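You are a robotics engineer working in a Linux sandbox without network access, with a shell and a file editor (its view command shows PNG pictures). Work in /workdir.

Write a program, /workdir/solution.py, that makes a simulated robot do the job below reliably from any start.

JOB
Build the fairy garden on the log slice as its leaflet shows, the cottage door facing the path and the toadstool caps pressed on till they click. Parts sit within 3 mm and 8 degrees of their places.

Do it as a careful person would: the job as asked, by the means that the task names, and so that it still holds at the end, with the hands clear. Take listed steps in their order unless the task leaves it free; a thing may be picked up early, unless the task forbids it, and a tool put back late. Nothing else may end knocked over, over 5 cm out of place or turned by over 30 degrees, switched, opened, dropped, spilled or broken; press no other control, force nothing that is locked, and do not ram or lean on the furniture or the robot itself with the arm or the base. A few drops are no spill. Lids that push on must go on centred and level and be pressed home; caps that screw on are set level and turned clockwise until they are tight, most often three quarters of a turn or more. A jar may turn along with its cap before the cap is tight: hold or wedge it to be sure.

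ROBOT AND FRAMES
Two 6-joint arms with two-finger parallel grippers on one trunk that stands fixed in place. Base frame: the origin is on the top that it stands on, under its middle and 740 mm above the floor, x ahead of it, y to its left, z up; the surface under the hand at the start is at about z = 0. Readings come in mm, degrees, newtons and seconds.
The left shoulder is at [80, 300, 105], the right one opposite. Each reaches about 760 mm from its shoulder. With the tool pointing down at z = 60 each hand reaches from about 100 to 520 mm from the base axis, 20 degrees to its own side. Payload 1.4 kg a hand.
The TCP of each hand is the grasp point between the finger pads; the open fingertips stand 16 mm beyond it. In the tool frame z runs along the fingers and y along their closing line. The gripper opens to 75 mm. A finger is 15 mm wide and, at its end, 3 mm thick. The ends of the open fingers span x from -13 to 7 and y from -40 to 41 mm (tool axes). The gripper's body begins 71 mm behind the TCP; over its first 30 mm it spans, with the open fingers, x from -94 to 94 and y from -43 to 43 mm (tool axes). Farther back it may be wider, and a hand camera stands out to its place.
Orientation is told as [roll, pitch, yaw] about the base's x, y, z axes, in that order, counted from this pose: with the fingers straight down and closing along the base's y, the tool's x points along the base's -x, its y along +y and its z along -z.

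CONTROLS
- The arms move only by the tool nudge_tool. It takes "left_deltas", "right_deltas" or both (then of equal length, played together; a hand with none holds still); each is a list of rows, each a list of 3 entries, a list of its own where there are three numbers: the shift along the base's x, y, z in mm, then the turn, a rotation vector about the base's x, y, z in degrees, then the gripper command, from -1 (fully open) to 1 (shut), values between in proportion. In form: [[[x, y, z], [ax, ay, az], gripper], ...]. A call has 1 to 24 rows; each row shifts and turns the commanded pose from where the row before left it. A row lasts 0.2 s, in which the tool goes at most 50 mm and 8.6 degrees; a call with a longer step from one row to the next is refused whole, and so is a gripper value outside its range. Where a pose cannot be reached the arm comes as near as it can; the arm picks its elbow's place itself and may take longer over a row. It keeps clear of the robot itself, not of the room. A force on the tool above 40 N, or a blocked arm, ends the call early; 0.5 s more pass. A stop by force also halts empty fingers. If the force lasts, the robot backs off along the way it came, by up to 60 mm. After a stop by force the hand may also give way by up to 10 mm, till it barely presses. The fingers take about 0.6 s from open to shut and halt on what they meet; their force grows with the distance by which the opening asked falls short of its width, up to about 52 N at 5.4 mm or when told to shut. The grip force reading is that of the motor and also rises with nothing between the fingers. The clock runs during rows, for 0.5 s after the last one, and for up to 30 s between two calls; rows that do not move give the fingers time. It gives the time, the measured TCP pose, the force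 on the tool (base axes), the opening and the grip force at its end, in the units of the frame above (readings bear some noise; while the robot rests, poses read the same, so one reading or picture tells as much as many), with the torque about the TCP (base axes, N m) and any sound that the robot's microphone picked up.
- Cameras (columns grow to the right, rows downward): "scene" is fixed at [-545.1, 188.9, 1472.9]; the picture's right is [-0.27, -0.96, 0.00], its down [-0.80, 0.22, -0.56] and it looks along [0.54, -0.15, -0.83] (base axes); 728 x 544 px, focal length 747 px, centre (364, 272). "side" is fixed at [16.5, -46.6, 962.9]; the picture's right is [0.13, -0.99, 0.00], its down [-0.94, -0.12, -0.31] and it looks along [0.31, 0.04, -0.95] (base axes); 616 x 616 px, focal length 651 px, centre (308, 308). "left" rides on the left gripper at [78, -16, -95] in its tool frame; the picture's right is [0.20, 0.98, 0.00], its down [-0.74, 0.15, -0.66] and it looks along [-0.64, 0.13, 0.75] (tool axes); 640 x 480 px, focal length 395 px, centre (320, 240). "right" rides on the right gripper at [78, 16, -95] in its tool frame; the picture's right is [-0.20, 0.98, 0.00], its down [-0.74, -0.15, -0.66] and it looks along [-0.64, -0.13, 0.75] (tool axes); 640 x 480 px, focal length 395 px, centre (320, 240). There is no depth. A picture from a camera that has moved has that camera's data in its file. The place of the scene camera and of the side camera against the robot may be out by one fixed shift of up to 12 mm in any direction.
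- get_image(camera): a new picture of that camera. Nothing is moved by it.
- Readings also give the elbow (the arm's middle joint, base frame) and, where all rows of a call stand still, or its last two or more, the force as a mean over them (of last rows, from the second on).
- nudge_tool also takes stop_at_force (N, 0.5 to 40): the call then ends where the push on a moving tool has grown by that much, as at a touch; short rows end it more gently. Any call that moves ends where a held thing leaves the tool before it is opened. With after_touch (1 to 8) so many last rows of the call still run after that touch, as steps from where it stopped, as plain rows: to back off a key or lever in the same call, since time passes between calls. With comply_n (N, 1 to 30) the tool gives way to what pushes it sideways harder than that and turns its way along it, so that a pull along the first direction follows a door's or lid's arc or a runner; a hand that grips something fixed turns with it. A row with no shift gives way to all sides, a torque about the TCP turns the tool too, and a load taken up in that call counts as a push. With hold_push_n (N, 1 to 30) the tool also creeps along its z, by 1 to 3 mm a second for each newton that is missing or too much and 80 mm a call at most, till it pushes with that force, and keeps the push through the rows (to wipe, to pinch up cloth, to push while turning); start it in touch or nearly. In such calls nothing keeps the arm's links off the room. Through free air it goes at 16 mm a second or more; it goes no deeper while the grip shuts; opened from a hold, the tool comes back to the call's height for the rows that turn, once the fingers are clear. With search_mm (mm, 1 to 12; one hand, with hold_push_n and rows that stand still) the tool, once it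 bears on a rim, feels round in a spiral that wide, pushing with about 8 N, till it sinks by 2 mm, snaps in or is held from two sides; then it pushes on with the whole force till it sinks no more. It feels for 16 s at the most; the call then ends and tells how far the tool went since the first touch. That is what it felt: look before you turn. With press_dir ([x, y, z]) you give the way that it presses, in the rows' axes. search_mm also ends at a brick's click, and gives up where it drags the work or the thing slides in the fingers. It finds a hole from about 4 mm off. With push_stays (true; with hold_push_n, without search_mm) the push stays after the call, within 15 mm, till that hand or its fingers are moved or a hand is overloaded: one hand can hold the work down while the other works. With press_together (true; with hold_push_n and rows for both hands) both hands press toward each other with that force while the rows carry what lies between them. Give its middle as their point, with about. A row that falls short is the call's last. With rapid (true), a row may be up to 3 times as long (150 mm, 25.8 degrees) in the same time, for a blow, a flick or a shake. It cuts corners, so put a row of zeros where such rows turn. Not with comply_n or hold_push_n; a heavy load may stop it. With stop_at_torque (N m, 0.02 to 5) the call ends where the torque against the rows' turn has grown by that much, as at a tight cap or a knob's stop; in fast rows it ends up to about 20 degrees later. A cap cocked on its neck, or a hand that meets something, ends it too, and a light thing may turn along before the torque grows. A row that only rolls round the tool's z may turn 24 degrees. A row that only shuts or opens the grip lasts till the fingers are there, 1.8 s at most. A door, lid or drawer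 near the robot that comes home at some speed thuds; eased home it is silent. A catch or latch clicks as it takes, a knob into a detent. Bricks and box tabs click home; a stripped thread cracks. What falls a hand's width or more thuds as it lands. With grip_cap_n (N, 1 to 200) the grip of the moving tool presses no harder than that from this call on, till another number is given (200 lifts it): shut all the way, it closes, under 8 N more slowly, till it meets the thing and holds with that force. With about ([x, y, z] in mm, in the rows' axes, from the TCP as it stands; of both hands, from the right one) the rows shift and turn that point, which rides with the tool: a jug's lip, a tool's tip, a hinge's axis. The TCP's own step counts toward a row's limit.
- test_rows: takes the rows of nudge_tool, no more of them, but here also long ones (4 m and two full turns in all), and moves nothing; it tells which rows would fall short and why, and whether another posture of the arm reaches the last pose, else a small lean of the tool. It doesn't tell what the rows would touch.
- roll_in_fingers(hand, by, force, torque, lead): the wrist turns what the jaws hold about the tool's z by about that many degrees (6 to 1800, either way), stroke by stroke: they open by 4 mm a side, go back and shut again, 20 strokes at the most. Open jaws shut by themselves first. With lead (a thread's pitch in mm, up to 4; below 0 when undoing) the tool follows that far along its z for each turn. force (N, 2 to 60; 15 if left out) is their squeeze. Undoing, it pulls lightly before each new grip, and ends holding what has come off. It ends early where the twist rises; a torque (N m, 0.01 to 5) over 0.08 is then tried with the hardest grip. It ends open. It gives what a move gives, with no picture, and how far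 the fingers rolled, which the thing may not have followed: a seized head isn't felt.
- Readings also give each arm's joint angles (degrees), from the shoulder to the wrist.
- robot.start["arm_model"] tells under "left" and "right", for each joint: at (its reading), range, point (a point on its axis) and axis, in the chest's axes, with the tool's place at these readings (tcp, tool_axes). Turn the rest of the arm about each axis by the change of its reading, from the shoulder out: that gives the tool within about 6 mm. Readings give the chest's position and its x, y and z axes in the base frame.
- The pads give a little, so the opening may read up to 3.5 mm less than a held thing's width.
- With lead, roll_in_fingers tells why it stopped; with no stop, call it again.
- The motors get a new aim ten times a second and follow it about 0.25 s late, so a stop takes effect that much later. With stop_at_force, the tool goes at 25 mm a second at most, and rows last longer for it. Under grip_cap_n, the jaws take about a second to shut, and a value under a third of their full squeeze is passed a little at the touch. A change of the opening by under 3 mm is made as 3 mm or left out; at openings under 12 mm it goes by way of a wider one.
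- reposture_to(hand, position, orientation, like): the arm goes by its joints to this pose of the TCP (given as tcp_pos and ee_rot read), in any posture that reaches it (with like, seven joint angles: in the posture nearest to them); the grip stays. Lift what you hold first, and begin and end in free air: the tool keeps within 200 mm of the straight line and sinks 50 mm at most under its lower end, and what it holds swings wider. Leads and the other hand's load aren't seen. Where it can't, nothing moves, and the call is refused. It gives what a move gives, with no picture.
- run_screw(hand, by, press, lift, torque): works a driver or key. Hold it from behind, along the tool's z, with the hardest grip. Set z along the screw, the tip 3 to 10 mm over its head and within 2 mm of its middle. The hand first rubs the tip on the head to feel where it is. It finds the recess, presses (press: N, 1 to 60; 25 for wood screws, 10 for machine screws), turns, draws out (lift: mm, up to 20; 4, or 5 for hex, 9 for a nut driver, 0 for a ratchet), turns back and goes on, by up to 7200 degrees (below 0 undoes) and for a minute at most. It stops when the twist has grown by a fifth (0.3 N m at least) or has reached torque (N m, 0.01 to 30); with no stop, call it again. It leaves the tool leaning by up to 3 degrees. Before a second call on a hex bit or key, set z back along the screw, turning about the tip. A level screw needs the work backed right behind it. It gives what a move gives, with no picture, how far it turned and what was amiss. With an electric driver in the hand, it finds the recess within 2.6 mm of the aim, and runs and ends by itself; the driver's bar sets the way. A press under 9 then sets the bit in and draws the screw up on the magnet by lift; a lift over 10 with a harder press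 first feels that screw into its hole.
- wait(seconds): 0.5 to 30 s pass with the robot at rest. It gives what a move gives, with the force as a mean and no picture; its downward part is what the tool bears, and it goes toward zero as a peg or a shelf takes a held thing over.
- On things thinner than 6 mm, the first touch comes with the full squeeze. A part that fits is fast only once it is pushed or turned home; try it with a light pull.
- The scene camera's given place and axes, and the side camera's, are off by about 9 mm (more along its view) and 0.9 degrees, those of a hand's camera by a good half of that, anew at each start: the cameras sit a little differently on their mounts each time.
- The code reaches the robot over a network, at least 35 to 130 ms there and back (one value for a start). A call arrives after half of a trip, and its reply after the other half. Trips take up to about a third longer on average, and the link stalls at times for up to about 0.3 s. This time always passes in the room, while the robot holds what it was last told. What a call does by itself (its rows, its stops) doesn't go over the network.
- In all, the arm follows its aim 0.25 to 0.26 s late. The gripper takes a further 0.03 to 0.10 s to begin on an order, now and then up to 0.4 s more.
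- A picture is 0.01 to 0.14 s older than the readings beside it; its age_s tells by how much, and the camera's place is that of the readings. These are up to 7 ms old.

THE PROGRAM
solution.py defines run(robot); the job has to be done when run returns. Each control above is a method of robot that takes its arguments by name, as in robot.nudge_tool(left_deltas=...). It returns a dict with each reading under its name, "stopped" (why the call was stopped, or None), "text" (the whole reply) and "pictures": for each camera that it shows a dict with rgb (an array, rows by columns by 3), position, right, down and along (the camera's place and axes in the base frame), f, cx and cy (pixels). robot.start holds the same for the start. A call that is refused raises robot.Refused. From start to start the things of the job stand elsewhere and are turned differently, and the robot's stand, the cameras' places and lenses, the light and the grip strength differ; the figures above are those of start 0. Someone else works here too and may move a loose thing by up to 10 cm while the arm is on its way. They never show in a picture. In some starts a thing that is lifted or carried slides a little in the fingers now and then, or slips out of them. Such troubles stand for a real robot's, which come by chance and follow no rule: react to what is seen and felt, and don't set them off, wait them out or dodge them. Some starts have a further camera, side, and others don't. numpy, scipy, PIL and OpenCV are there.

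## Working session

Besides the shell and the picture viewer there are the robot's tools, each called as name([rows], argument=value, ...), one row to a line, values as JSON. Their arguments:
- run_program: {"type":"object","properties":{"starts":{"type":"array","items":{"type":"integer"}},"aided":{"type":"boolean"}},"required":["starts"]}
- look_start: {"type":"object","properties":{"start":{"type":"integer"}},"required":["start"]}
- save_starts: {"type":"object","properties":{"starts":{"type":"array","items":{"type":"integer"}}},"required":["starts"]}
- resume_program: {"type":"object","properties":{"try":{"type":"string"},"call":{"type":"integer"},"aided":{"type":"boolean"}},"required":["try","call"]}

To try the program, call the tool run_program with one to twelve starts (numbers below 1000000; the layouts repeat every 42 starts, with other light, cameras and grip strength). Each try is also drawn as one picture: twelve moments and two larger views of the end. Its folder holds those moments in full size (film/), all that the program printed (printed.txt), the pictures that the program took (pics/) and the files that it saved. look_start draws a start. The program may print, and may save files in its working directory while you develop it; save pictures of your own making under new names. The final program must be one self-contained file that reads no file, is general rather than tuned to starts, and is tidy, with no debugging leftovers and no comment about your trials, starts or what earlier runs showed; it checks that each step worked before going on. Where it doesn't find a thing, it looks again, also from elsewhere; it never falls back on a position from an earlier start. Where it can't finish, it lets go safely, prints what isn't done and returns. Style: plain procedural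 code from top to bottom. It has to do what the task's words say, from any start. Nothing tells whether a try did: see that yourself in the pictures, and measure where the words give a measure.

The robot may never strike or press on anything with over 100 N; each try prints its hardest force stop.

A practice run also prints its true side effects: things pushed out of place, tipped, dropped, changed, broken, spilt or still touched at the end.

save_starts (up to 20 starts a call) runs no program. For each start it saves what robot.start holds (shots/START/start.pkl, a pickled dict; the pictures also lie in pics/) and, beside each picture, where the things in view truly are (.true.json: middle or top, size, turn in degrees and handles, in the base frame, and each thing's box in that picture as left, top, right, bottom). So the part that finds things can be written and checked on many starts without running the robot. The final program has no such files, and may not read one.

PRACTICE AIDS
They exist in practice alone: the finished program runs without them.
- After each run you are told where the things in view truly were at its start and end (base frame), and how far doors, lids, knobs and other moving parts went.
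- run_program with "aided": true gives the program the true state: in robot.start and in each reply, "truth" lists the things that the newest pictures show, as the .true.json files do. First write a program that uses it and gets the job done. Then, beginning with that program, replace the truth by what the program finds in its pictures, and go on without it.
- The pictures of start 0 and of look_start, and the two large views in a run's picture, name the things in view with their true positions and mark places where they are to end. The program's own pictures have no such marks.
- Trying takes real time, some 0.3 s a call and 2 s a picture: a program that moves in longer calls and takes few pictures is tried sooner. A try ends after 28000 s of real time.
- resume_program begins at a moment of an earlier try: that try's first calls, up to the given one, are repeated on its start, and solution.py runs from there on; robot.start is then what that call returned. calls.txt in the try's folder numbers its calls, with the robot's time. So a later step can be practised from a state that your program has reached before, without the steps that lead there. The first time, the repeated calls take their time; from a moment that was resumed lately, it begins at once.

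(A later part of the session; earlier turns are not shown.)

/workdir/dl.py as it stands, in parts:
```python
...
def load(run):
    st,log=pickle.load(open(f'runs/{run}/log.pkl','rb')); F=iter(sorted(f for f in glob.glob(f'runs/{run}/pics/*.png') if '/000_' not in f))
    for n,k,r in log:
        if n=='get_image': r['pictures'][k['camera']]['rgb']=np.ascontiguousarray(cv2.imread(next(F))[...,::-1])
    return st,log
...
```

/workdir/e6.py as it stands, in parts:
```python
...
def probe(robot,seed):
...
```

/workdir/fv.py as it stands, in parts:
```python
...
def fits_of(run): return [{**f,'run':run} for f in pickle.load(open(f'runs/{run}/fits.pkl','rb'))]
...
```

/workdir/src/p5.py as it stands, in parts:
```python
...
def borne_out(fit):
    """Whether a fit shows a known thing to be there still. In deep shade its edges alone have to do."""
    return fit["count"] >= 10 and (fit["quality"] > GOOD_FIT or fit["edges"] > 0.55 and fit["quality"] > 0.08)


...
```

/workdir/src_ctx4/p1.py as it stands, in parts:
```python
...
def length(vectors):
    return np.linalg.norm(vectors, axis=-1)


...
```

```bash
cd /workdir; grep -v "confirm\|choose\| \[(\|\[\]$\|stock\|follow" runs/015_start1/say.txt | sed -n '5,40p' | cut -c1-330 | grep -v "line up\|load\|observe\|press"; echo; grep -v "confirm\|choose\| \[(\|\[\]$\|stock\|follow" runs/015_start3/say.txt | sed -n '5,22p'| cut -c1-430;  grep "stock" runs/015_start3/say.txt | cut -c1-100
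```

```text
81 116s mount left [0.11, -0.07, 0.07, -2.02, 3.81, -12.31] 0.51 464
81 116s mount right [0.54, -0.21, -0.22, 2.05, 0.47, 3.86] 0.56 387
81 116s ====== cottage (0, 52, 28, 0)
81 116s door [0.2, -1.24, 0.1, 0.0]
92 116s travel right [[-15.0, -31.0, 89.0, 80.0, 90.0, -100.0], [93.0, -28.0, 109.0, 82.0, 82.0, -95.0], [98.0, -40.0, 131.0, 73.0, 70.0, -89.0]]
98 156s door [2.06, -1.24, 0.1, 0.0]
98 156s plan [-13.66, -137.59, 30.05] right 2.63 50 -3.0 True
142 158s SETBACK the right arm found no free way
144 164s travel right [[115.0, -42.0, 123.0, 81.0, 86.0, -106.0]]
166 168s travel right [[80.0, -26.0, 111.0, 75.0, 95.0, -62.0], [-20.0, -31.0, 86.0, 85.0, 90.0, 0.0], [-20.0, -35.0, 95.0, 80.0, 90.0, 0.0]]
171 183s travel left [[77.0, 3.0, 94.0, 63.0, 60.0, 111.0]]
176 190s travel left [[75.0, 26.0, 77.0, 73.0, 55.0, 86.0]]
179 193s ====== cottage (0, 52, 28, 0)
179 193s door [1.18, 0.0, 0.1, 0.0]
179 193s plan [-13.66, -137.59, 30.05] right 2.82 50 -3.0 True
181 196s travel left [[-20.0, -35.0, 95.0, 80.0, 90.0, 0.0]]
209 203s SETBACK the right arm found no free way
210 203s travel left [[71.0, 14.0, 87.0, 70.0, 51.0, 83.0]]
215 214s travel left [[72.0, 29.0, 72.0, 78.0, 51.0, 74.0]]
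219 216s travel left [[86.0, 16.0, 71.0, 79.0, 73.0, -92.0]]
223 227s ====== cottage (0, 52, 28, 0)
223 227s door [1.22, -0.31, 0.1, 0.0]
223 227s plan [-13.66, -137.59, 30.05] right 2.83 50 -3.0 True
225 229s travel left [[-20.0, -35.0, 95.0, 80.0, 90.0, 0.0]]
241 239s travel right [[-22.0, -34.0, 101.0, 83.0, 84.0, 3.0], [123.0, -23.0, 115.0, 80.0, 91.0, -46.0], [126.0, -13.0, 122.0, 70.0, 90.0, -52.0]]
253 261s gripped cottage 50 49.1 [-0.08, 0.21, -0.01, 0.03, 0.27, -0.04]
258 264s travel right [[118.0, -41.0, 120.0, 78.0, 87.0, -36.0], [42.0, 33.0, 62.0, 82.0, 85.0, 89.0]]

82 116s mount left [0.24, 0.1, 0.47, 1.7, 6.22, -9.1] 0.53 453
82 116s mount right [0.14, 0.24, 0.56, -1.0, 4.79, 5.42] 0.54 412
82 116s ====== cottage (0, 52, 28, 0)
82 116s door [0.2, 0.0, 0.03, -3.33]
83 116s travel right [[-36.0, -10.0, 125.0, 81.0, 105.0, 48.0]]
87 155s door [0.2, 0.0, 0.03, -4.12]
88 155s travel right [[-20.0, -35.0, 95.0, 80.0, 90.0, 0.0]]
90 160s travel left [[75.0, 34.0, 82.0, 18.0, 69.0, -68.0]]
94 170s door [0.2, 0.0, 0.03, -6.12]
94 170s plan [138.09, -376.67, 30.05] right 3.13 44 -21.0 True
96 172s travel left [[-20.0, -35.0, 95.0, 80.0, 90.0, 0.0]]
99 182s travel right [[-76.0, -14.0, 130.0, 81.0, 82.0, 28.0]]
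103 189s observe cottage 0.76 0.79 1.0 445 [0.36, 0.22, 0.1, 0.28, 0.81, 1.86]
104 191s SETBACK a move of the right hand ended early: out of reach
106 193s travel right [[-20.0, -35.0, 95.0, 80.0, 90.0, 0.0]]
108 198s travel left [[71.0, 36.0, 54.0, 59.0, 72.0, -71.0]]
113 208s travel left [[71.0, 34.0, 55.0, 57.0, 68.0, 110.0]]
120 219s travel left [[68.0, 42.0, 42.0, 57.0, 59.0, 89.0], [64.0, 57.0, 37.0, 57.0, 50.0, 90.0]]
125 224s stock slice 0.49 [(0.63, 0.49)]
125 224s stock fence holder 0.61 [(0.63, 0.77), (0.68, 0.53), (0.66, 0.63)]
125 224s stock cottage 0.62 [(0.68, 0.91), (0.72, 0.95), (0.55, 0.66)]
125 224s stock roof 0.47 [(0.54, 1.0)]
125 224s stock arch 0.41 [(0.51, 0.62)]
125 224s stock fence 0.43 [(0.31, 1.0), (0.55, 1.0), (0.51, 0.71)]
125 224s stock fence 0.51 [(0.59, 0.96), (0.41, 1.0), (0.61, 1.0)]
```

```bash
cd /workdir; python - <<'E'
import pickle,re,collections
L=pickle.load(open('/workdir/runs/015_start1/log.pkl','rb'))[1]
print(collections.Counter(r if isinstance(r,str) else r['text'][:200] for n,k,r in L if n=='test_rows').most_common(5))
C=collections.Counter(); ex={}
for s in (5,7):
    for h,Q,t,o in pickle.load(open(f'runs/010_start{s}/probe.pkl','rb')):
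        for m in re.findall(r'row[s]? [\d\-, to]+: ([a-zA-Z\' ]+)',t): C[m]+=1; ex[m]=t
print(C)
for k in ex: print(k,'->',ex[k][:700],'\n')
E
cat > t3.py <<'E'
from fv import *
for s in (0,1,2,3,4,6,7,8,9,10,11,12):
    F=[f for f in fits_of(f'015_start{s}') if 'change' in f['fit'] and f['cov'] is not None and 'confirm' not in f['caller'] and 'sight' in f['caller'] and borne_out(f['fit'])]
    m=np.array([np.sqrt(f['fit']['change'][3:]@np.linalg.inv(f['cov'][3:,3:])@f['fit']['change'][3:]) for f in F]); d=np.array([length(f['fit']['change'][3:]) for f in F])
    if len(F): print(s,len(F),np.percentile(m,[50,90,100]).round(1),np.percentile(d,[50,90,100]).round(1))
E
python t3.py
```

```text
[('every row is in reach', 241)]
Counter({"the arm would meet the robot's body": 212, 'the arm would meet the other arm': 20})
the arm would meet the robot's body -> right hand would fall short: row 20, 21, 22, 23, 24 (row 20: the arm would meet the robot's body; short by 17.0 mm and 3.0 degrees; no clear posture reaches the last pose from here) 

the arm would meet the other arm -> left hand would fall short: row 22, 23, 24 (row 22: the arm would meet the other arm; short by 17.0 mm and 3.0 degrees; no clear posture reaches the last pose from here; it does with the tool turned by [-27.0, -13.0, 4.0] degrees about the base axes) 

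0 8 [0.7 1.9 2.3] [1.2 3.4 4.4]
1 43 [0.8 1.4 2.8] [1.8 3.2 4.9]
2 99 [0.7 1.4 2.9] [1.1 2.3 4.3]
3 16 [4.  4.9 5.1] [13.5 16.3 18.2]
4 82 [1.  2.8 5.1] [ 1.9  4.7 10.8]
6 155 [0.7 1.5 3.5] [1.2 2.6 5.6]
7 77 [0.8 2.  4.4] [1.4 4.6 7.8]
8 145 [0.9 2.1 4.4] [1.5 3.5 7.8]
9 183 [0.9 1.8 5.5] [1.5 3.5 9.3]
11 39 [0.9 1.6 2.8] [1.5 2.6 5.4]
12 134 [0.9 1.6 3. ] [1.7 3.3 5.2]
```

```bash
cd /workdir && cat build.sh && wc -l src/*.py && cat src/p1.py src/p1b.py src/p2.py
```

```text
#!/bin/bash
cd /workdir/src; cat p1.py p1b.py p2.py p3.py p4.py p5.py p6.py p7.py p8.py dev.py > ../solution.py; python -m py_compile ../solution.py && wc -l ../solution.py
   54 src/dev.py
  188 src/p1.py
   43 src/p1b.py
  168 src/p2.py
   47 src/p2a.py
  125 src/p3.py
   73 src/p3a.py
   33 src/p4.py
  420 src/p5.py
  287 src/p6.py
  178 src/p7.py
  197 src/p8.py
   28 src/sv_only.py
   23 src/x1.py
 1864 total
"""Builds the fairy garden on the log slice.

The hand cameras do all the seeing. Every thing is modelled as a few coloured convex pieces, and its pose comes
from fitting the model's edges to a picture. The same fits calibrate the arms, whose readings are some degrees off.
Poses are 4 x 4 matrices in the base frame; lengths are in mm and angles in degrees.
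"""
import cv2
import numpy as np
from scipy.ndimage import binary_erosion
from scipy.sparse.csgraph import dijkstra
from scipy.spatial import ConvexHull, cKDTree
from scipy.spatial.transform import Rotation

HANDS = ("left", "right")
OTHER = {"left": "right", "right": "left"}
SIDE = {"left": 1, "right": -1}
X, Y, Z = np.eye(3)
DOWN = np.diag([-1.0, 1, -1, 1])


class Setback(Exception):
    """A step that didn't work out."""


# ---------------------------------------------------------------- poses

def frame(turn=(0, 0, 0), shift=(0, 0, 0)):
    """The pose (or stack of poses) with this rotation vector and origin."""
    turn, shift = np.broadcast_arrays(np.radians(turn), np.asarray(shift, float))
    angle = np.linalg.norm(turn, axis=-1)[..., None, None] + 1e-12
    cross = np.zeros(turn.shape + (3,))
    cross[..., [2, 0, 1], [1, 2, 0]] = turn
    cross[..., [1, 2, 0], [2, 0, 1]] = -turn
    cross /= angle
    pose = np.zeros(turn.shape[:-1] + (4, 4))
    pose[..., :3, :3] = np.eye(3) + np.sin(angle) * cross + (1 - np.cos(angle)) * cross @ cross
    pose[..., :3, 3] = shift
    pose[..., 3, 3] = 1
    return pose


def turned(axis, angle):
    return frame(np.multiply.outer(angle, axis))


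def shifted(shift):
    return frame(shift=shift)


def inverse(pose):
    return np.linalg.inv(pose)


def twist(pose):
    """Rotation vector and origin of a pose, as six numbers."""
    turn = Rotation.from_matrix(pose[..., :3, :3].reshape(-1, 3, 3)).as_rotvec(degrees=True)
    return np.concatenate([turn.reshape(pose.shape[:-2] + (3,)), pose[..., :3, 3]], -1)


def adjoint(pose):
    """The matrix that carries a small twist out of the pose's frame."""
    matrix = np.zeros(pose.shape[:-2] + (6, 6))
    matrix[..., :3, :3] = matrix[..., 3:, 3:] = pose[..., :3, :3]
    matrix[..., 3:, :3] = np.radians(np.cross(pose[..., :3, 3:], pose[..., :3, :3], axis=-2))
    return matrix


def carry(pose, points):
    """Points given in the pose's frame, in the frame that the pose is given in."""
    return np.asarray(points, float) @ np.swapaxes(pose[..., :3, :3], -1, -2) + pose[..., None, :3, 3]


def length(vectors):
    return np.linalg.norm(vectors, axis=-1)


def unit(vectors):
    return vectors / (length(vectors)[..., None] + 1e-12)


def angle_between(first, second):
    return np.degrees(np.arccos(np.clip((unit(first) * unit(second)).sum(-1), -1, 1)))


def grid(*axes):
    """Every combination of the values along the axes, one to a row."""
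    return np.stack(np.meshgrid(*axes, indexing="ij"), -1).reshape(-1, len(axes)).astype(float)


# ---------------------------------------------------------------- the arms' kinematics

JOINT_LOW = np.array([-148, -88, 20, -88, 2, -118.0])
JOINT_HIGH = np.array([173, 118, 175, 88, 178, 118.0])
JOINT_ZERO = np.array([0, 0, 0, 0, 90, 0.0])
JOINT_AXES = {hand: np.array([-side * Z, Y, Y, Y, -side * X, -side * Z]) for hand, side in SIDE.items()}
SHOULDER = {hand: np.array([60, 300.0 * side, 105]) for hand, side in SIDE.items()}
LINKS = {hand: np.array([SHOULDER[hand], 20 * X, 264 * Z, (-60, 0, 245), 74.5 * Z, (0, 0, 0)]) for hand in HANDS}
WRIST_TO_TCP = shifted((44, 0, 166))
CAMERA_MOUNT = {"left": frame((-34.37, -27.96, 74.69), (78, -16, -95)),
                "right": frame((-29.51, -36.25, 96.81), (78, 16, -95))}
LINK_MASSES = np.array([0, 1.2, 1.0, 0.45, 0.4, 0.7])
LINK_MIDDLES = np.array([(0, 0, 0), (0, 0, 132), (-30, 0, 122), (0, 0, 37), (0, 0, 30), (9, 0, 81.0)])

# What the readings leave out: joint offsets, joint sag per N m, the foot's turn and shift, the camera mount's.
OFFSETS, SAG, FOOT, MOUNT = (slice(start, start + 6) for start in (0, 6, 12, 18))
USUAL_ERRORS = np.array([0, 0, 0, 0, 0, 0, 0, 0.04, 0.015, 0.42, 0.95, 0, 0, -0.8, 0, 0, 0, 0, 0, 0, 0, 0, 0, 0])
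ERROR_SPREAD = np.array([0.7, 0.7, 0.7, 2.5, 2, 3, 0.01, 0.02, 0.02, 0.2, 0.35, 0.01,
                         0.4, 0.6, 0.3, 6, 6, 3, 0.15, 0.15, 0.15, 0.25, 0.25, 0.35])


def link_poses(hand, joints):
    """The poses of the six links, for one set of joint angles or a stack of them."""
    steps = frame((np.asarray(joints) - JOINT_ZERO)[..., None] * JOINT_AXES[hand], LINKS[hand])
    for index in range(1, 6):
        steps[..., index, :, :] = steps[..., index - 1, :, :] @ steps[..., index, :, :]
    return steps


def read_tool(hand, joints):
    """The tool pose that the robot reads at these joint angles."""
    return link_poses(hand, joints)[..., 5, :, :] @ WRIST_TO_TCP


def solve_joints(hand, tool):
    """The joint angles at which the robot reads this tool pose; NaN where it is too far away."""
    side = SIDE[hand]
    wrist = (tool @ inverse(WRIST_TO_TCP))[..., :3, 3] - SHOULDER[hand]
    azimuth = np.degrees(np.arctan2(wrist[..., 1], wrist[..., 0]))
    local = turned(Z, -azimuth) @ tool
    pitch = np.arctan2(local[..., 0, 2], local[..., 2, 2]) % (2 * np.pi)
    swing = -np.degrees(np.arcsin(np.clip(local[..., 1, 2], -1, 1)))
    rest = turned(X, -swing) @ turned(Y, -np.degrees(pitch)) @ local
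    roll = np.degrees(np.arctan2(rest[..., 1, 0], rest[..., 0, 0]))
    out = length(wrist[..., :2]) - 20 - 74.5 * np.sin(pitch)
    up = wrist[..., 2] - 74.5 * np.cos(pitch)
    upper, fore = 264.0, np.hypot(60, 245)
    cosine = (out ** 2 + up ** 2 - upper ** 2 - fore ** 2) / (2 * upper * fore)
    bend = np.where(abs(cosine) < 0.995, np.arccos(np.clip(cosine, -1, 1)), np.nan)
    shoulder = np.arctan2(out, up) - np.arctan2(fore * np.sin(bend), upper + fore * cosine)
    elbow = bend + np.arctan2(60, 245)
    shoulder, elbow, pitch = np.degrees([shoulder, elbow, pitch])
    return np.stack([-side * azimuth, shoulder, elbow, pitch - shoulder - elbow, 90 - side * swing, -side * roll], -1)


def joint_errors(hand, joints, errors):
    """How far the joints truly stand from their readings: offsets, and sag under the arm's weight."""
    links = link_poses(hand, joints)
    turns, origins = links[..., :3, :3], links[..., :3, 3]
    axes = (turns @ JOINT_AXES[hand][..., None])[..., 0]
    moments = ((turns @ LINK_MIDDLES[..., None])[..., 0] + origins) * LINK_MASSES[:, None]
    beyond = np.triu(np.ones((6, 6)))
    lever = beyond @ moments - (beyond @ LINK_MASSES)[:, None] * origins
    torques = 0.00981 * (axes[..., 1] * lever[..., 0] - axes[..., 0] * lever[..., 1])
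    return errors[OFFSETS] + errors[SAG] * torques


def foot_error(hand, errors):
    foot = shifted(SHOULDER[hand] * (1, 1, 0))
    return foot @ frame(errors[FOOT][:3], errors[FOOT][3:]) @ inverse(foot)


def true_links(hand, joints, errors):
    return foot_error(hand, errors) @ link_poses(hand, joints + joint_errors(hand, joints, errors))


def true_tool(hand, joints, errors):
    return true_links(hand, joints, errors)[..., 5, :, :] @ WRIST_TO_TCP


def true_mount(hand, errors):
    return CAMERA_MOUNT[hand] @ frame(errors[MOUNT][:3], errors[MOUNT][3:])


def true_camera(hand, joints, errors):
    return true_tool(hand, joints, errors) @ true_mount(hand, errors)


def joints_for(hand, tool, errors):
    """The joint readings at which the tool truly has this pose."""
    true = solve_joints(hand, inverse(foot_error(hand, errors)) @ tool)
    first = true - joint_errors(hand, true, errors)
    return true - joint_errors(hand, first, errors)


def joint_room(joints):
    """Degrees left to the nearest joint limit; far below zero where there is no solution."""
    return np.nan_to_num(np.minimum(joints - JOINT_LOW, JOINT_HIGH - joints), nan=-1e3).min(-1)



# ---------------------------------------------------------------- colours

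# Means and spreads of log(red / green), log(blue / green) and log brightness, counted from the table's own.
COLOURS = {
    "table": (0, 0, -0.15, 0.03, 0.03, 0.35), "grey": (0.14, 0.17, -0.65, 0.04, 0.07, 0.4),
    "white": (0.16, 0.12, 0.25, 0.04, 0.05, 0.35), "stone": (0.14, 0.18, 0.15, 0.04, 0.05, 0.25),
    "wood": (0.3, -0.07, 0.25, 0.05, 0.05, 0.35), "rings": (0.3, -0.13, 0.3, 0.06, 0.05, 0.25),
    "bark": (0.28, 0, -0.45, 0.04, 0.06, 0.5), "dark": (0.43, -0.27, -0.8, 0.1, 0.18, 0.45),
    "leaf": (0.06, -0.55, -0.55, 0.12, 0.22, 0.45), "cream": (0.19, -0.01, 0.15, 0.035, 0.045, 0.4),
    "shade": (0.24, -0.05, -0.55, 0.035, 0.055, 0.35), "blue": (-0.2, 0.55, -0.5, 0.2, 0.15, 0.4),
    "yellow": (0.27, -0.48, 0.05, 0.05, 0.12, 0.35), "brown": (0.48, -0.02, -0.35, 0.05, 0.04, 0.35),
    "orange": (0.71, -0.2, -0.4, 0.09, 0.09, 0.35), "red": (0.95, 0.07, -0.25, 0.28, 0.08, 0.45),
    "black": (0.18, 0.12, -0.8, 0.1, 0.1, 0.3), "green": (-0.28, -0.22, -0.4, 0.16, 0.12, 0.35),
}
COLOUR_NAMES = list(COLOURS)
RAGGED = ("bark", "rings", "leaf")
BIN_LOW, BIN_STEP, BIN_COUNTS = np.array([-0.6, -0.9, -2]), np.array([0.025, 0.025, 0.25]), np.array([76, 64, 12])


def likeness_table():
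    """For each bin of colour space and each colour, from -1 (unlike) to 1 (as like as any other colour)."""
    values = np.array(list(COLOURS.values()))
    bins = BIN_LOW + BIN_STEP * (grid(*map(range, BIN_COUNTS)) + 0.5)
    unlikeness = (((bins[:, None] - values[:, :3]) / values[:, 3:]) ** 2).sum(-1) / 2
    excess = unlikeness - np.minimum(unlikeness.min(1, keepdims=True), 4)
    return np.vstack([np.clip(2 - excess / 1.5, -1, 1), np.zeros(len(values))]).astype(np.float32)


LIKENESS = likeness_table()
HIDDEN = len(LIKENESS) - 1


def colour_bins(smooth):
    """Each pixel's bin of colour space. The green table stands in for a grey card."""
    logs = np.log(smooth + 6.0, dtype=np.float32)
    features = logs @ np.float32([[1, 0, 1 / 3], [-1, -1, 1 / 3], [0, 1, 1 / 3]])
    few = features[::5, ::5].reshape(-1, 3)
    table = few[(abs(few[:, :2] + 0.25) < 0.2).all(1) & (few[:, :2].sum(1) < -0.25) & (few[:, 2] > 3.6)]
    table = np.median(np.vstack([table, np.tile((-0.13, -0.21, 4.7), (150, 1))]), 0)
    steps = np.clip((features - np.float32(table + BIN_LOW)) / np.float32(BIN_STEP), 0, BIN_COUNTS - 1).astype(np.uint16)
    return steps @ np.uint16([BIN_COUNTS[1] * BIN_COUNTS[2], BIN_COUNTS[2], 1])

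# ---------------------------------------------------------------- shapes

def block(colour, xs, ys, zs):
    return colour, grid(xs, ys, zs)


def lathe(colour, *profile, at=(0, 0), sides=24):
    """A turned piece from its (radius, height) profile."""
    angles = np.linspace(0, 2 * np.pi, sides, endpoint=False)
    return colour, np.array([(at[0] + r * np.cos(a), at[1] + r * np.sin(a), z) for r, z in profile for a in angles])


def prism(colour, outline, ys):
    """A piece with this (x, z) outline, drawn out along y."""
    return colour, np.array([(x, y, z) for x, z in outline for y in ys], float)


def placed(piece, pose):
    return piece[0], carry(pose, piece[1])


def solid(pieces):
    """Faces, edges and extent of a shape that is made of coloured convex pieces."""
    hulls = [ConvexHull(corners) for _, corners in pieces]
    ends, sides = [], []
    for hull in (hull for hull, (colour, _) in zip(hulls, pieces) if colour not in RAGGED):
        for index, (triangle, neighbours) in enumerate(zip(hull.simplices, hull.neighbors)):
            for corner, neighbour in enumerate(neighbours):
                normals = hull.equations[[index, neighbour], :3]
                if neighbour > index and normals[0] @ normals[1] < 0.9999:
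                    ends.append(hull.points[np.delete(triangle, corner)])
                    sides.append(normals)
    faces = [np.unique(hull.equations.round(6), axis=0) for hull in hulls]
    most = max(map(len, faces))
    corners = np.concatenate([hull.points for hull in hulls])
    middles = np.array([(hull.min_bound + hull.max_bound) / 2 for hull in hulls])
    middle = (corners.min(0) + corners.max(0)) / 2
    return {"faces": np.array([np.pad(planes, ((0, most - len(planes)), (0, 0)), "edge") for planes in faces]),
            "colours": np.array([COLOUR_NAMES.index(colour) for colour, _ in pieces]),
            "middles": middles, "radii": np.array([length(h.points - m).max() for h, m in zip(hulls, middles)]),
            "pieces": [hull.points[hull.vertices] for hull in hulls], "corners": corners, "middle": middle,
            "radius": length(corners - middle).max(), "ends": np.array(ends), "sides": np.array(sides)}


def with_skin(shape, step):
    """Adds points on the shape's surface, about a step apart."""
    low, high = shape["corners"].min(0), shape["corners"].max(0)
    skin = []
    for axis, sign in grid(range(3), (1, -1)).astype(int):
        spans = [np.linspace(a + 0.3, b - 0.3, int((b - a) / step) + 2) for a, b in zip(low, high)]
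        spans[axis] = [(low if sign > 0 else high)[axis]]
        eye = shape["middle"] - 5000 * sign * np.eye(3)[axis]
        rays = unit(grid(*spans) - eye)
        depth, owner, _, normal = cast([(shape, shifted(-eye))], rays)
        skin.append((eye + rays * depth[:, None])[(owner == 0) & (abs(normal[:, axis]) > 0.5)])
    return {**shape, "skin": np.concatenate(skin)}


def cast(scene, rays):
    """What rays from the origin meet first among the (shape, pose) pairs: depth, index, colour and normal."""
    depth, owner = np.full(len(rays), 1e4), np.full(len(rays), -1)
    colour, normal = np.full(len(rays), -1), np.zeros((len(rays), 3))
    directions = unit(rays)
    for index, (shape, pose) in enumerate(scene):
        middles = carry(pose, shape["middles"])
        along = np.maximum(directions @ middles.T, 0)
        ray, piece = np.nonzero((middles ** 2).sum(1) - along ** 2 < shape["radii"] ** 2)
        if not len(ray):
            continue
        normals = shape["faces"][..., :3] @ pose[:3, :3].T
        inside = normals @ pose[:3, 3] - shape["faces"][..., 3] - 0.04
        slope = (normals[piece] @ rays[ray, :, None])[..., 0]
        crossing = inside[piece] / np.where(slope == 0, -1e-9, slope)
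        entries = np.where(slope <= 0, crossing, -1e9)
        entry = entries.max(1)
        hits = np.nonzero((entry < np.where(slope <= 0, 1e9, crossing).min(1)) & (entry > 0) & (entry < depth[ray]))[0]
        hits = hits[np.argsort(-entry[hits])]
        ray, piece = ray[hits], piece[hits]
        depth[ray], owner[ray], colour[ray] = entry[hits], index, shape["colours"][piece]
        normal[ray] = normals[piece, entries[hits].argmax(1)]
    return depth, owner, colour, normal


def half_round(radius, height, count):
    return [(radius * np.cos(a), height + radius * np.sin(a)) for a in np.linspace(0, np.pi, count)]


def pegs(colour):
    return [lathe(colour, (1.7, 0), (2.9, 1.5), (2.9, 11), at=(x, 0), sides=12) for x in (-22, 22)]


def hole(at, radius, top):
    return lathe("dark", (radius, top - 1), (radius, top), at=at, sides=16)


def stone(number):
    corners = lathe("stone", (1, 37.5), (1, 38.8), sides=7)[1] * (10.7, 8.4, 1)
    return placed(("stone", corners), frame(23.5 * number * Z, (3 * (-1) ** number, 12 - 24 * number, 0)))


def finger_pieces(opening, depth):
    tip = [(6.9, 0.1, 15.9), (-5.3, 0.1, 15.9), (5.7, 3.1, 14.2), (-5, 2.5, 14.2)]
    waist = [(6, 0.1, -11.4), (5.8, 7.5, -11.4), (-30.1, 0.9, -11.4), (-29, 3, -11.4)]
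    root = waist + np.array([(0, 0, -1), (0, 0.413, -1), (-0.92, 0.066, -1), (-0.92, 0.09, -1)]) * (depth - 11.4)
    return [("grey", (np.array(corners) + opening / 2 * Y) * (1, side, 1))
            for corners in (tip + waist, [*waist, *root]) for side in (1, -1)]


# Where the parts go, in the frame of the slice: x, y, height of the part's foot, and turn.
SEATS = {"cottage": [(0, 52, 28, 0)], "roof": [(0, 52, 80, 0)], "pot": [(0, 52, 108, 0)],
         "stem": [(-70, 60, 27, 0), (-84, 6, 27, 0), (76, 52, 27, 0)],
         "cap": [(-70, 60, 66, 0), (-84, 6, 66, 0), (76, 52, 66, 0)],
         "lantern": [(56, -6, 27, 0)], "fence": [(-66, -59, 27, -28), (66, -59, 27, 28)], "arch": [(0, -88, 27, 0)]}
ARCH_RIMS = list(zip(half_round(18, 55, 7), half_round(26, 55, 7)))

PIECES = {
    "slice": [lathe("bark", (121, 0), (121, 36.2), sides=32), lathe("rings", (112, 34), (112, 36.8), sides=32)]
    + [hole(seat[:2], 5.2, 37) for seat in SEATS["stem"]] + [hole(SEATS["lantern"][0][:2], 4.2, 37)]
    + [hole(carry(frame(turn * Z, (x, y, 0)), [peg * X])[0, :2], 3.3, 37)
       for x, y, _, turn in SEATS["fence"] + SEATS["arch"] for peg in (-22, 22)]
    + [stone(number) for number in range(4)]
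    + [lathe("leaf", (r, 36), (r, 38 + 0.6 * r), (r / 2, 38 + r), at=(x, y), sides=8)
       for x, y, r in ((-40, 96, 11), (41, 96, 12), (96, 6, 13), (-35, -17, 15))],
    "cottage": [block("cream", (-25, 25), (-22, 22), (0, 60)), block("shade", (-20, 20), (-16.5, 16.5), (59, 60.1)),
                prism("blue", [(-8.3, 11), (8.3, 11)] + half_round(8.3, 34, 7), (-22.3, -21))]
    + [block("yellow", xs, ys, (32.3, 46.2)) for side in (1, -1)
       for xs, ys in (((11.2 * side, 21.6 * side), (-22.3, -21)), ((24 * side, 25.3 * side), (-5.2, 5.2)))],
    "roof": [block("wood", (-18.5, 18.5), (-15.7, 15.7), (0, 8)), hole((0, 0), 4.2, 38.4),
             prism("brown", [(side * x, z) for side in (1, -1) for x, z in ((33.4, 8), (33.4, 12.7), (9, 38.3))],
                   (-27.3, 27.3))],
    "pot": [lathe("orange", (2.7, 0), (3.7, 1), (3.7, 10)), lathe("orange", (7.4, 10), (7, 30.2)),
            lathe("orange", (8.5, 30.2), (8.5, 34)), lathe("black", (5.35, 33), (5.35, 34.1))],
    "stem": [lathe("white", (3.5, 0), (4.85, 1.3), (4.85, 11)), lathe("white", (8.5, 11), (7.2, 39)),
             lathe("white", (4, 39), (4, 45.7), (2.7, 47))],
    "cap": [lathe("red", (16.1, 0), (16.1, 8.1), (14.7, 11.5), (12.3, 14.5), (8.5, 17), (4, 18.4), (1, 19), sides=32)],
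    "lantern": [lathe("black", (2.8, 0), (3.8, 1), (3.8, 11)), lathe("black", (7, 11), (2.8, 20.6)),
                lathe("black", (2.8, 20.6), (2.8, 57.6), sides=16), lathe("black", (6.9, 57.6), (6.9, 60.4)),
                lathe("yellow", (6.9, 60.4), (6.8, 71.5)), lathe("black", (7.9, 71.5), (7.9, 73.4), (1.8, 79.5))],
    "fence": pegs("white") + [block("white", (-22, 22), (-1.8, 1.8), (z - 2.5, z + 2.5)) for z in (18, 32)]
    + [prism("white", [(x - 4, 11.5), (x + 4, 11.5), (x + 4, 42.4), (x, 46.5), (x - 4, 42.4)], (-3.4, 3.4))
       for x in range(-22, 23, 11)],
    "arch": pegs("green") + [block("green", (18 * side, 26 * side), (-5, 5), (11, 55)) for side in (1, -1)]
    + [prism("green", first + second, (-5, 5)) for first, second in zip(ARCH_RIMS, ARCH_RIMS[1:])],
    "fence holder": [block("wood", (-45, 45), (-62, 62), (0, 20))],
    "peg holder": [block("wood", (-105, 105), (-25, 25), (0, 20))],
}
SKIN_STEPS = {"slice": 5, "fence holder": 5, "peg holder": 5, "cottage": 3.5, "roof": 3.5}
SHAPES = {kind: with_skin(solid(pieces), SKIN_STEPS.get(kind, 2.5)) for kind, pieces in PIECES.items()}

# For each kind: its main colour, the turn about its own axis that leaves it the same, and the ways it can rest.
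UPRIGHT, ON_FACE, UPSIDE_DOWN = (0, 0, 0), (90, 0, 0), (180, 0, 0)
KINDS = {
    "slice": ("rings", 360, [UPRIGHT]),
    "fence holder": ("wood", 180, [UPRIGHT]), "peg holder": ("wood", 180, [UPRIGHT]),
    "cottage": ("cream", 360, [UPRIGHT, ON_FACE, (-90, 0, 0), (0, 90, 0), (0, -90, 0), UPSIDE_DOWN]),
    "roof": ("brown", 180, [UPRIGHT, ON_FACE, (0, 28, 0), (0, 134, 0), UPSIDE_DOWN]),
    "pot": ("orange", 15, [UPRIGHT, (87, 0, 0), UPSIDE_DOWN]), "stem": ("white", 15, [UPRIGHT, (93, 0, 0)]),
    "cap": ("red", 15, [UPRIGHT, UPSIDE_DOWN]), "lantern": ("yellow", 15, [(89, 0, 0)]),
    "fence": ("white", 180, [ON_FACE]), "arch": ("green", 180, [ON_FACE]),
}
# How many there are of each kind, in the order in which they are looked for.
COUNTS = {"slice": 1, "fence holder": 1, "peg holder": 1, "cottage": 1, "roof": 1, "stem": 3, "cap": 3, "arch": 1,
          "fence": 2, "lantern": 1, "pot": 1}
# The things that others stand on or in: the heights of their tops, and their holes.
TOPS = {"slice": 38, "fence holder": 20, "peg holder": 20}
SOCKETS = {"slice": SEATS, "fence holder": {kind: [(0, y, 9, 0) for y in (-44, 0, 44)] for kind in ("fence", "arch")},
           "peg holder": {kind: [(x, 0, 9.5, 0) for x in range(-84, 85, 42)] for kind in ("lantern", "pot")}}
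```

```bash
cd /workdir && cat src/p3.py src/p4.py
```

```text
# ---------------------------------------------------------------- fitting a shape to a picture

def project(view, points):
    """Pixels of points that are given in the camera's frame."""
    return points[..., :2] / np.maximum(points[..., 2:], 1) * view["focal"] + view["centre"]


def rays_through(view, pixels):
    return np.concatenate([(pixels - view["centre"]) / view["focal"], np.ones(pixels.shape[:-1] + (1,))], -1)


def bins_at(view, pixels):
    """The colour bins at these pixels. The picture's border counts as hidden, and so does all beyond it."""
    columns, rows = np.moveaxis(np.clip(pixels + 0.5, 0, 2 * view["centre"]).astype(int), -1, 0)
    return view["bins"][rows, columns]


def paint(view, mask, pieces, pose):
    """Marks in the mask where convex pieces show, at this pose in the camera's frame."""
    for corners in pieces:
        points = carry(pose, corners)
        if points[:, 2].min() > 10:
            cv2.fillConvexPoly(mask, cv2.convexHull(project(view, points).round().astype(np.int32)), 1)


def match_colours(view, shape, pose, others, reach):
    """Slides the shape across the picture, by up to reach mm, to where the colours bear it out best.

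    Poses are in the camera's frame. Gives the score (1 at best, 0 for nothing there), the share of the shape that
    is in sight, and the pose."""
    corners = np.clip(project(view, carry(pose, shape["corners"])), -150, 2 * view["centre"] + 150)
    step = max(1, np.sqrt(np.ptp(corners, axis=0).prod()) / np.clip(shape["radius"] / 3, 18, 40))
    spans = [np.arange(values.min() - 2 * step, values.max() + 3 * step, step) for values in corners.T]
    pixels = grid(*spans)
    rays = rays_through(view, pixels)
    depth, owner, colour, _ = cast([(shape, pose)], rays)
    other_depth, _, other_colour, _ = cast(others, rays)
    counts = np.bincount(colour[owner == 0], minlength=1)
    inside = (owner == 0) & (depth < other_depth)
    around = cv2.dilate(np.uint8(inside).reshape(len(spans[0]), -1), np.ones((5, 5))).ravel() > 0
    around &= (owner < 0) & (other_colour != counts.argmax())
    if inside.sum() < 5:
        return 0, 0, pose
    weights = np.append(counts[colour[inside]] ** -0.5 / np.sqrt(counts).sum(),
                        np.full(around.sum(), -inside.sum() / counts.sum() / (around.sum() + 1))) / 2
    colours = np.append(colour[inside], np.full(around.sum(), counts.argmax()))
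    pixels = np.concatenate([pixels[inside], pixels[around]])
    scale = carry(pose, [shape["middle"]])[0, 2] / view["focal"]
    slide, span = np.zeros(2), reach / scale
    while True:
        slides = slide + grid(range(-4, 5), range(-4, 5)) * span / 4
        bins = bins_at(view, pixels + slides[:, None])
        scores = LIKENESS[bins, colours] @ weights
        best = np.argmax(scores - 0.04 * (length(slides) * scale / reach) ** 2)
        slide, span = slides[best], span / 4
        if span < max(1.2, step / 2):
            return scores[best], (bins[best] != HIDDEN) @ abs(weights), shifted((*slide * scale, 0)) @ pose


def visible_edges(view, shape, pose, others):
    """Points on the edges that the shape shows: in the camera's frame, as pixels, the ways across, the colours."""
    facing = (shape["sides"] @ (inverse(pose)[:3, 3] - shape["ends"][:, 0])[..., None])[..., 0] > 0
    sharp = (shape["sides"][:, 0] * shape["sides"][:, 1]).sum(1) < 0.8
    ends = carry(pose, shape["ends"][(facing.sum(1) == 1) | (facing.all(1) & sharp)])
    runs = np.diff(project(view, ends), axis=1)[:, 0]
    reached = np.append(0, np.cumsum(np.minimum(length(runs), 600)))
    stations = np.arange(1, reached[-1], max(2, reached[-1] / 700))
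    on = np.searchsorted(reached, stations) - 1
    points = ends[on, 0] + ((stations - reached[on]) / np.diff(reached)[on])[:, None] * (ends[on, 1] - ends[on, 0])
    pixels, across = project(view, points), unit(runs[on]) @ np.array([[0, 1], [-1, 0]])
    rays = rays_through(view, pixels + np.array([0, -1.2, 1.2])[:, None, None] * across)
    depth, owner, colour, normal = (found.reshape((3, len(points)) + found.shape[1:])
                                    for found in cast([(shape, pose)] + others, rays.reshape(-1, 3)))
    hidden = (depth[0] < points[:, 2] - 0.5) | ((owner[1:] > 0) & (depth[1:] < points[:, 2] - 3)).any(0)
    hidden |= (bins_at(view, pixels + np.array([-3, 3])[:, None, None] * across) == HIDDEN).any(0)
    marked = (colour[1] != colour[2]) | (abs(depth[1] - depth[2]) > 6) | ((normal[1] * normal[2]).sum(1) < 0.7)
    keep = ~hidden & marked & (owner[1:] == 0).any(0) & (points[:, 2] > 15)
    return points[keep], pixels[keep], across[keep], colour[1:, keep]


def find_edges(view, pixels, across, colours, radius):
    """How many pixels across each expected edge lies in the picture, and how clear it is there, from 0 to 1."""
    offsets = np.arange(-round(radius) - 2, round(radius) + 2.1, 0.5)
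    places = pixels[:, None] + across[:, None] * offsets[:, None]
    levels = cv2.remap(view["smooth"], np.float32(places), None, cv2.INTER_LINEAR, None, cv2.BORDER_REPLICATE) * 1.0
    change = length(levels[:, 4:] - levels[:, :-4])
    contrast = (change / (levels[:, 4:] + levels[:, :-4] + 40).mean(-1))[:, 1:-1]
    bins = bins_at(view, places)
    agreement = (bins[:, :-6] != HIDDEN) * (bins[:, 6:] != HIDDEN) * 1.0
    for side, colour in zip((bins[:, :-6], bins[:, 6:]), colours[..., None]):
        agreement *= np.where(colour < 0, 1, 0.7 + 0.3 * LIKENESS[side, colour])
    peaks = (change[:, 1:-1] >= change[:, 2:]) & (change[:, 1:-1] >= change[:, :-2])
    scores = peaks * np.minimum(contrast, 0.5) * agreement * np.exp(-0.85 * (offsets[3:-3] / radius) ** 2)
    row, best = np.arange(len(pixels)), scores.argmax(1)
    before, at, after = (change[row, best + shift] for shift in range(3))
    fine = 0.25 * np.clip((before - after) / (before - 2 * at + after - 1e-9), -1, 1)
    return offsets[best + 3] + fine, (scores[row, best] > 0) * np.minimum(contrast[row, best] / 0.15, 1) ** 2


def fit_edges(view, shape, pose, others, pivot, covariance, start, reach):
    """Fits the shape to the picture's edges, searching from start on and up to reach pixels across.

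    The shape is expected at pose, give or take a turn and a shift with this covariance in the pivot's frame."""
    change = twist(inverse(pivot) @ start @ inverse(pose) @ pivot)
    stiffness = np.linalg.inv(covariance)
    fit = {"pose": start, "edges": 0, "count": 0}
    for radius in np.geomspace(reach, 1.8, 5):
        points, pixels, across, colours = visible_edges(view, shape, fit["pose"], others)
        if len(points) < 8:
            return {**fit, "edges": 0}
        offsets, clearness = find_edges(view, pixels, across, colours, radius)
        slopes = np.c_[across, -(across * points[:, :2]).sum(1) / points[:, 2]] * view["focal"] / points[:, 2:]
        levers = carry(inverse(pivot), points) - change[3:]
        jacobian = np.c_[np.radians(np.cross(levers, slopes @ pivot[:3, :3])), slopes @ pivot[:3, :3]]
        step = np.zeros(6)
        for _ in range(3):
            weighted = jacobian.T * clearness / (1 + (3 * (offsets - jacobian @ step) / radius) ** 2)
            step = np.linalg.solve(weighted @ jacobian + stiffness, weighted @ offsets - stiffness @ change)
        change, offsets = change + step, offsets - jacobian @ step
        fit = {"pose": pivot @ frame(change[:3], change[3:]) @ inverse(pivot) @ pose, "count": len(points),
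               "pivot": pivot @ shifted(change[3:]), "information": weighted @ jacobian, "pull": weighted @ offsets,
               "edges": np.mean(np.sqrt(clearness) / (1 + (offsets / 0.9) ** 4)), "change": change}
    return fit


# ---------------------------------------------------------------- the robot's bulk, as balls (x, y, z, radius)

FINGER_BALLS = np.concatenate([
    np.linspace((6.5 - front, front, z, front), (x + back, back, z, back), count) for z, x, front, back, count in (
        (14.3, -6, 1.7, 1.6, 4), (10.5, -10, 2, 1.8, 4), (6, -14, 2.4, 2, 5), (1, -19, 2.8, 2.2, 5),
        (-5, -24, 3.3, 2.5, 5), (-12, -31, 4, 3, 5), (-21, -40, 6, 4, 5), (-32, -52, 9, 5, 5),
        (-45, -67, 12, 7, 5), (-59, -94, 14, 9, 6))])
HAND_BALLS = np.concatenate([np.c_[grid((-80, -55, -32, -8), (-30, 0, 30), [-78]), np.full(12, 16)],
                             np.linspace((-44, 0, -105, 32), (-44, 0, -185, 32), 4)])
CAMERA_BALLS = np.array([(0, 0, -115, 10), (22, 4, -113, 10), (44, 8, -110, 10), (64, 12, -107, 10),
                         (87, 18, -105, 22)])
LINK_BALLS = [np.linspace((0, 0, -85, 48), (10, 0, 0, 50), 3), np.linspace((0, 0, 45, 38), (0, 0, 264, 42), 6),
              np.linspace((-60, 0, 30, 38), (-60, 0, 245, 40), 6),
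              np.array([(0, 0, 40, 36), (-45, 0, 74.5, 34), (-70, 0, 74.5, 38)])]
MAST_BALLS = np.concatenate([np.c_[grid((-17, 17), (-17, 17), (10, 32)), np.full(8, 25)], [(0, 0, 70, 38)],
                             np.linspace((0, 0, 100, 28), (-120, 0, 400, 28), 9)])


def hand_balls(hand, opening):
    """The balls of the fingers and then of the rest of the hand, in the tool's frame."""
    finger = FINGER_BALLS + (0, opening / 2, 0, 0)
    return np.concatenate([finger, finger * (1, -1, 1, 1), CAMERA_BALLS * (1, -SIDE[hand], 1, 1), HAND_BALLS])


def arm_balls(hand, joints, errors, in_hand):
    """Centres and radii of the balls in the hand and then of the links from the wrist down, in the base frame."""
    links = true_links(hand, joints, errors)
    groups = [(links[..., 5, :, :] @ WRIST_TO_TCP, in_hand)]
    groups += [(links[..., index, :, :], LINK_BALLS[index]) for index in (3, 2, 1, 0)]
    return (np.concatenate([carry(pose, balls[:, :3]) for pose, balls in groups], -2),
            np.concatenate([balls[:, 3] for _, balls in groups]))
```

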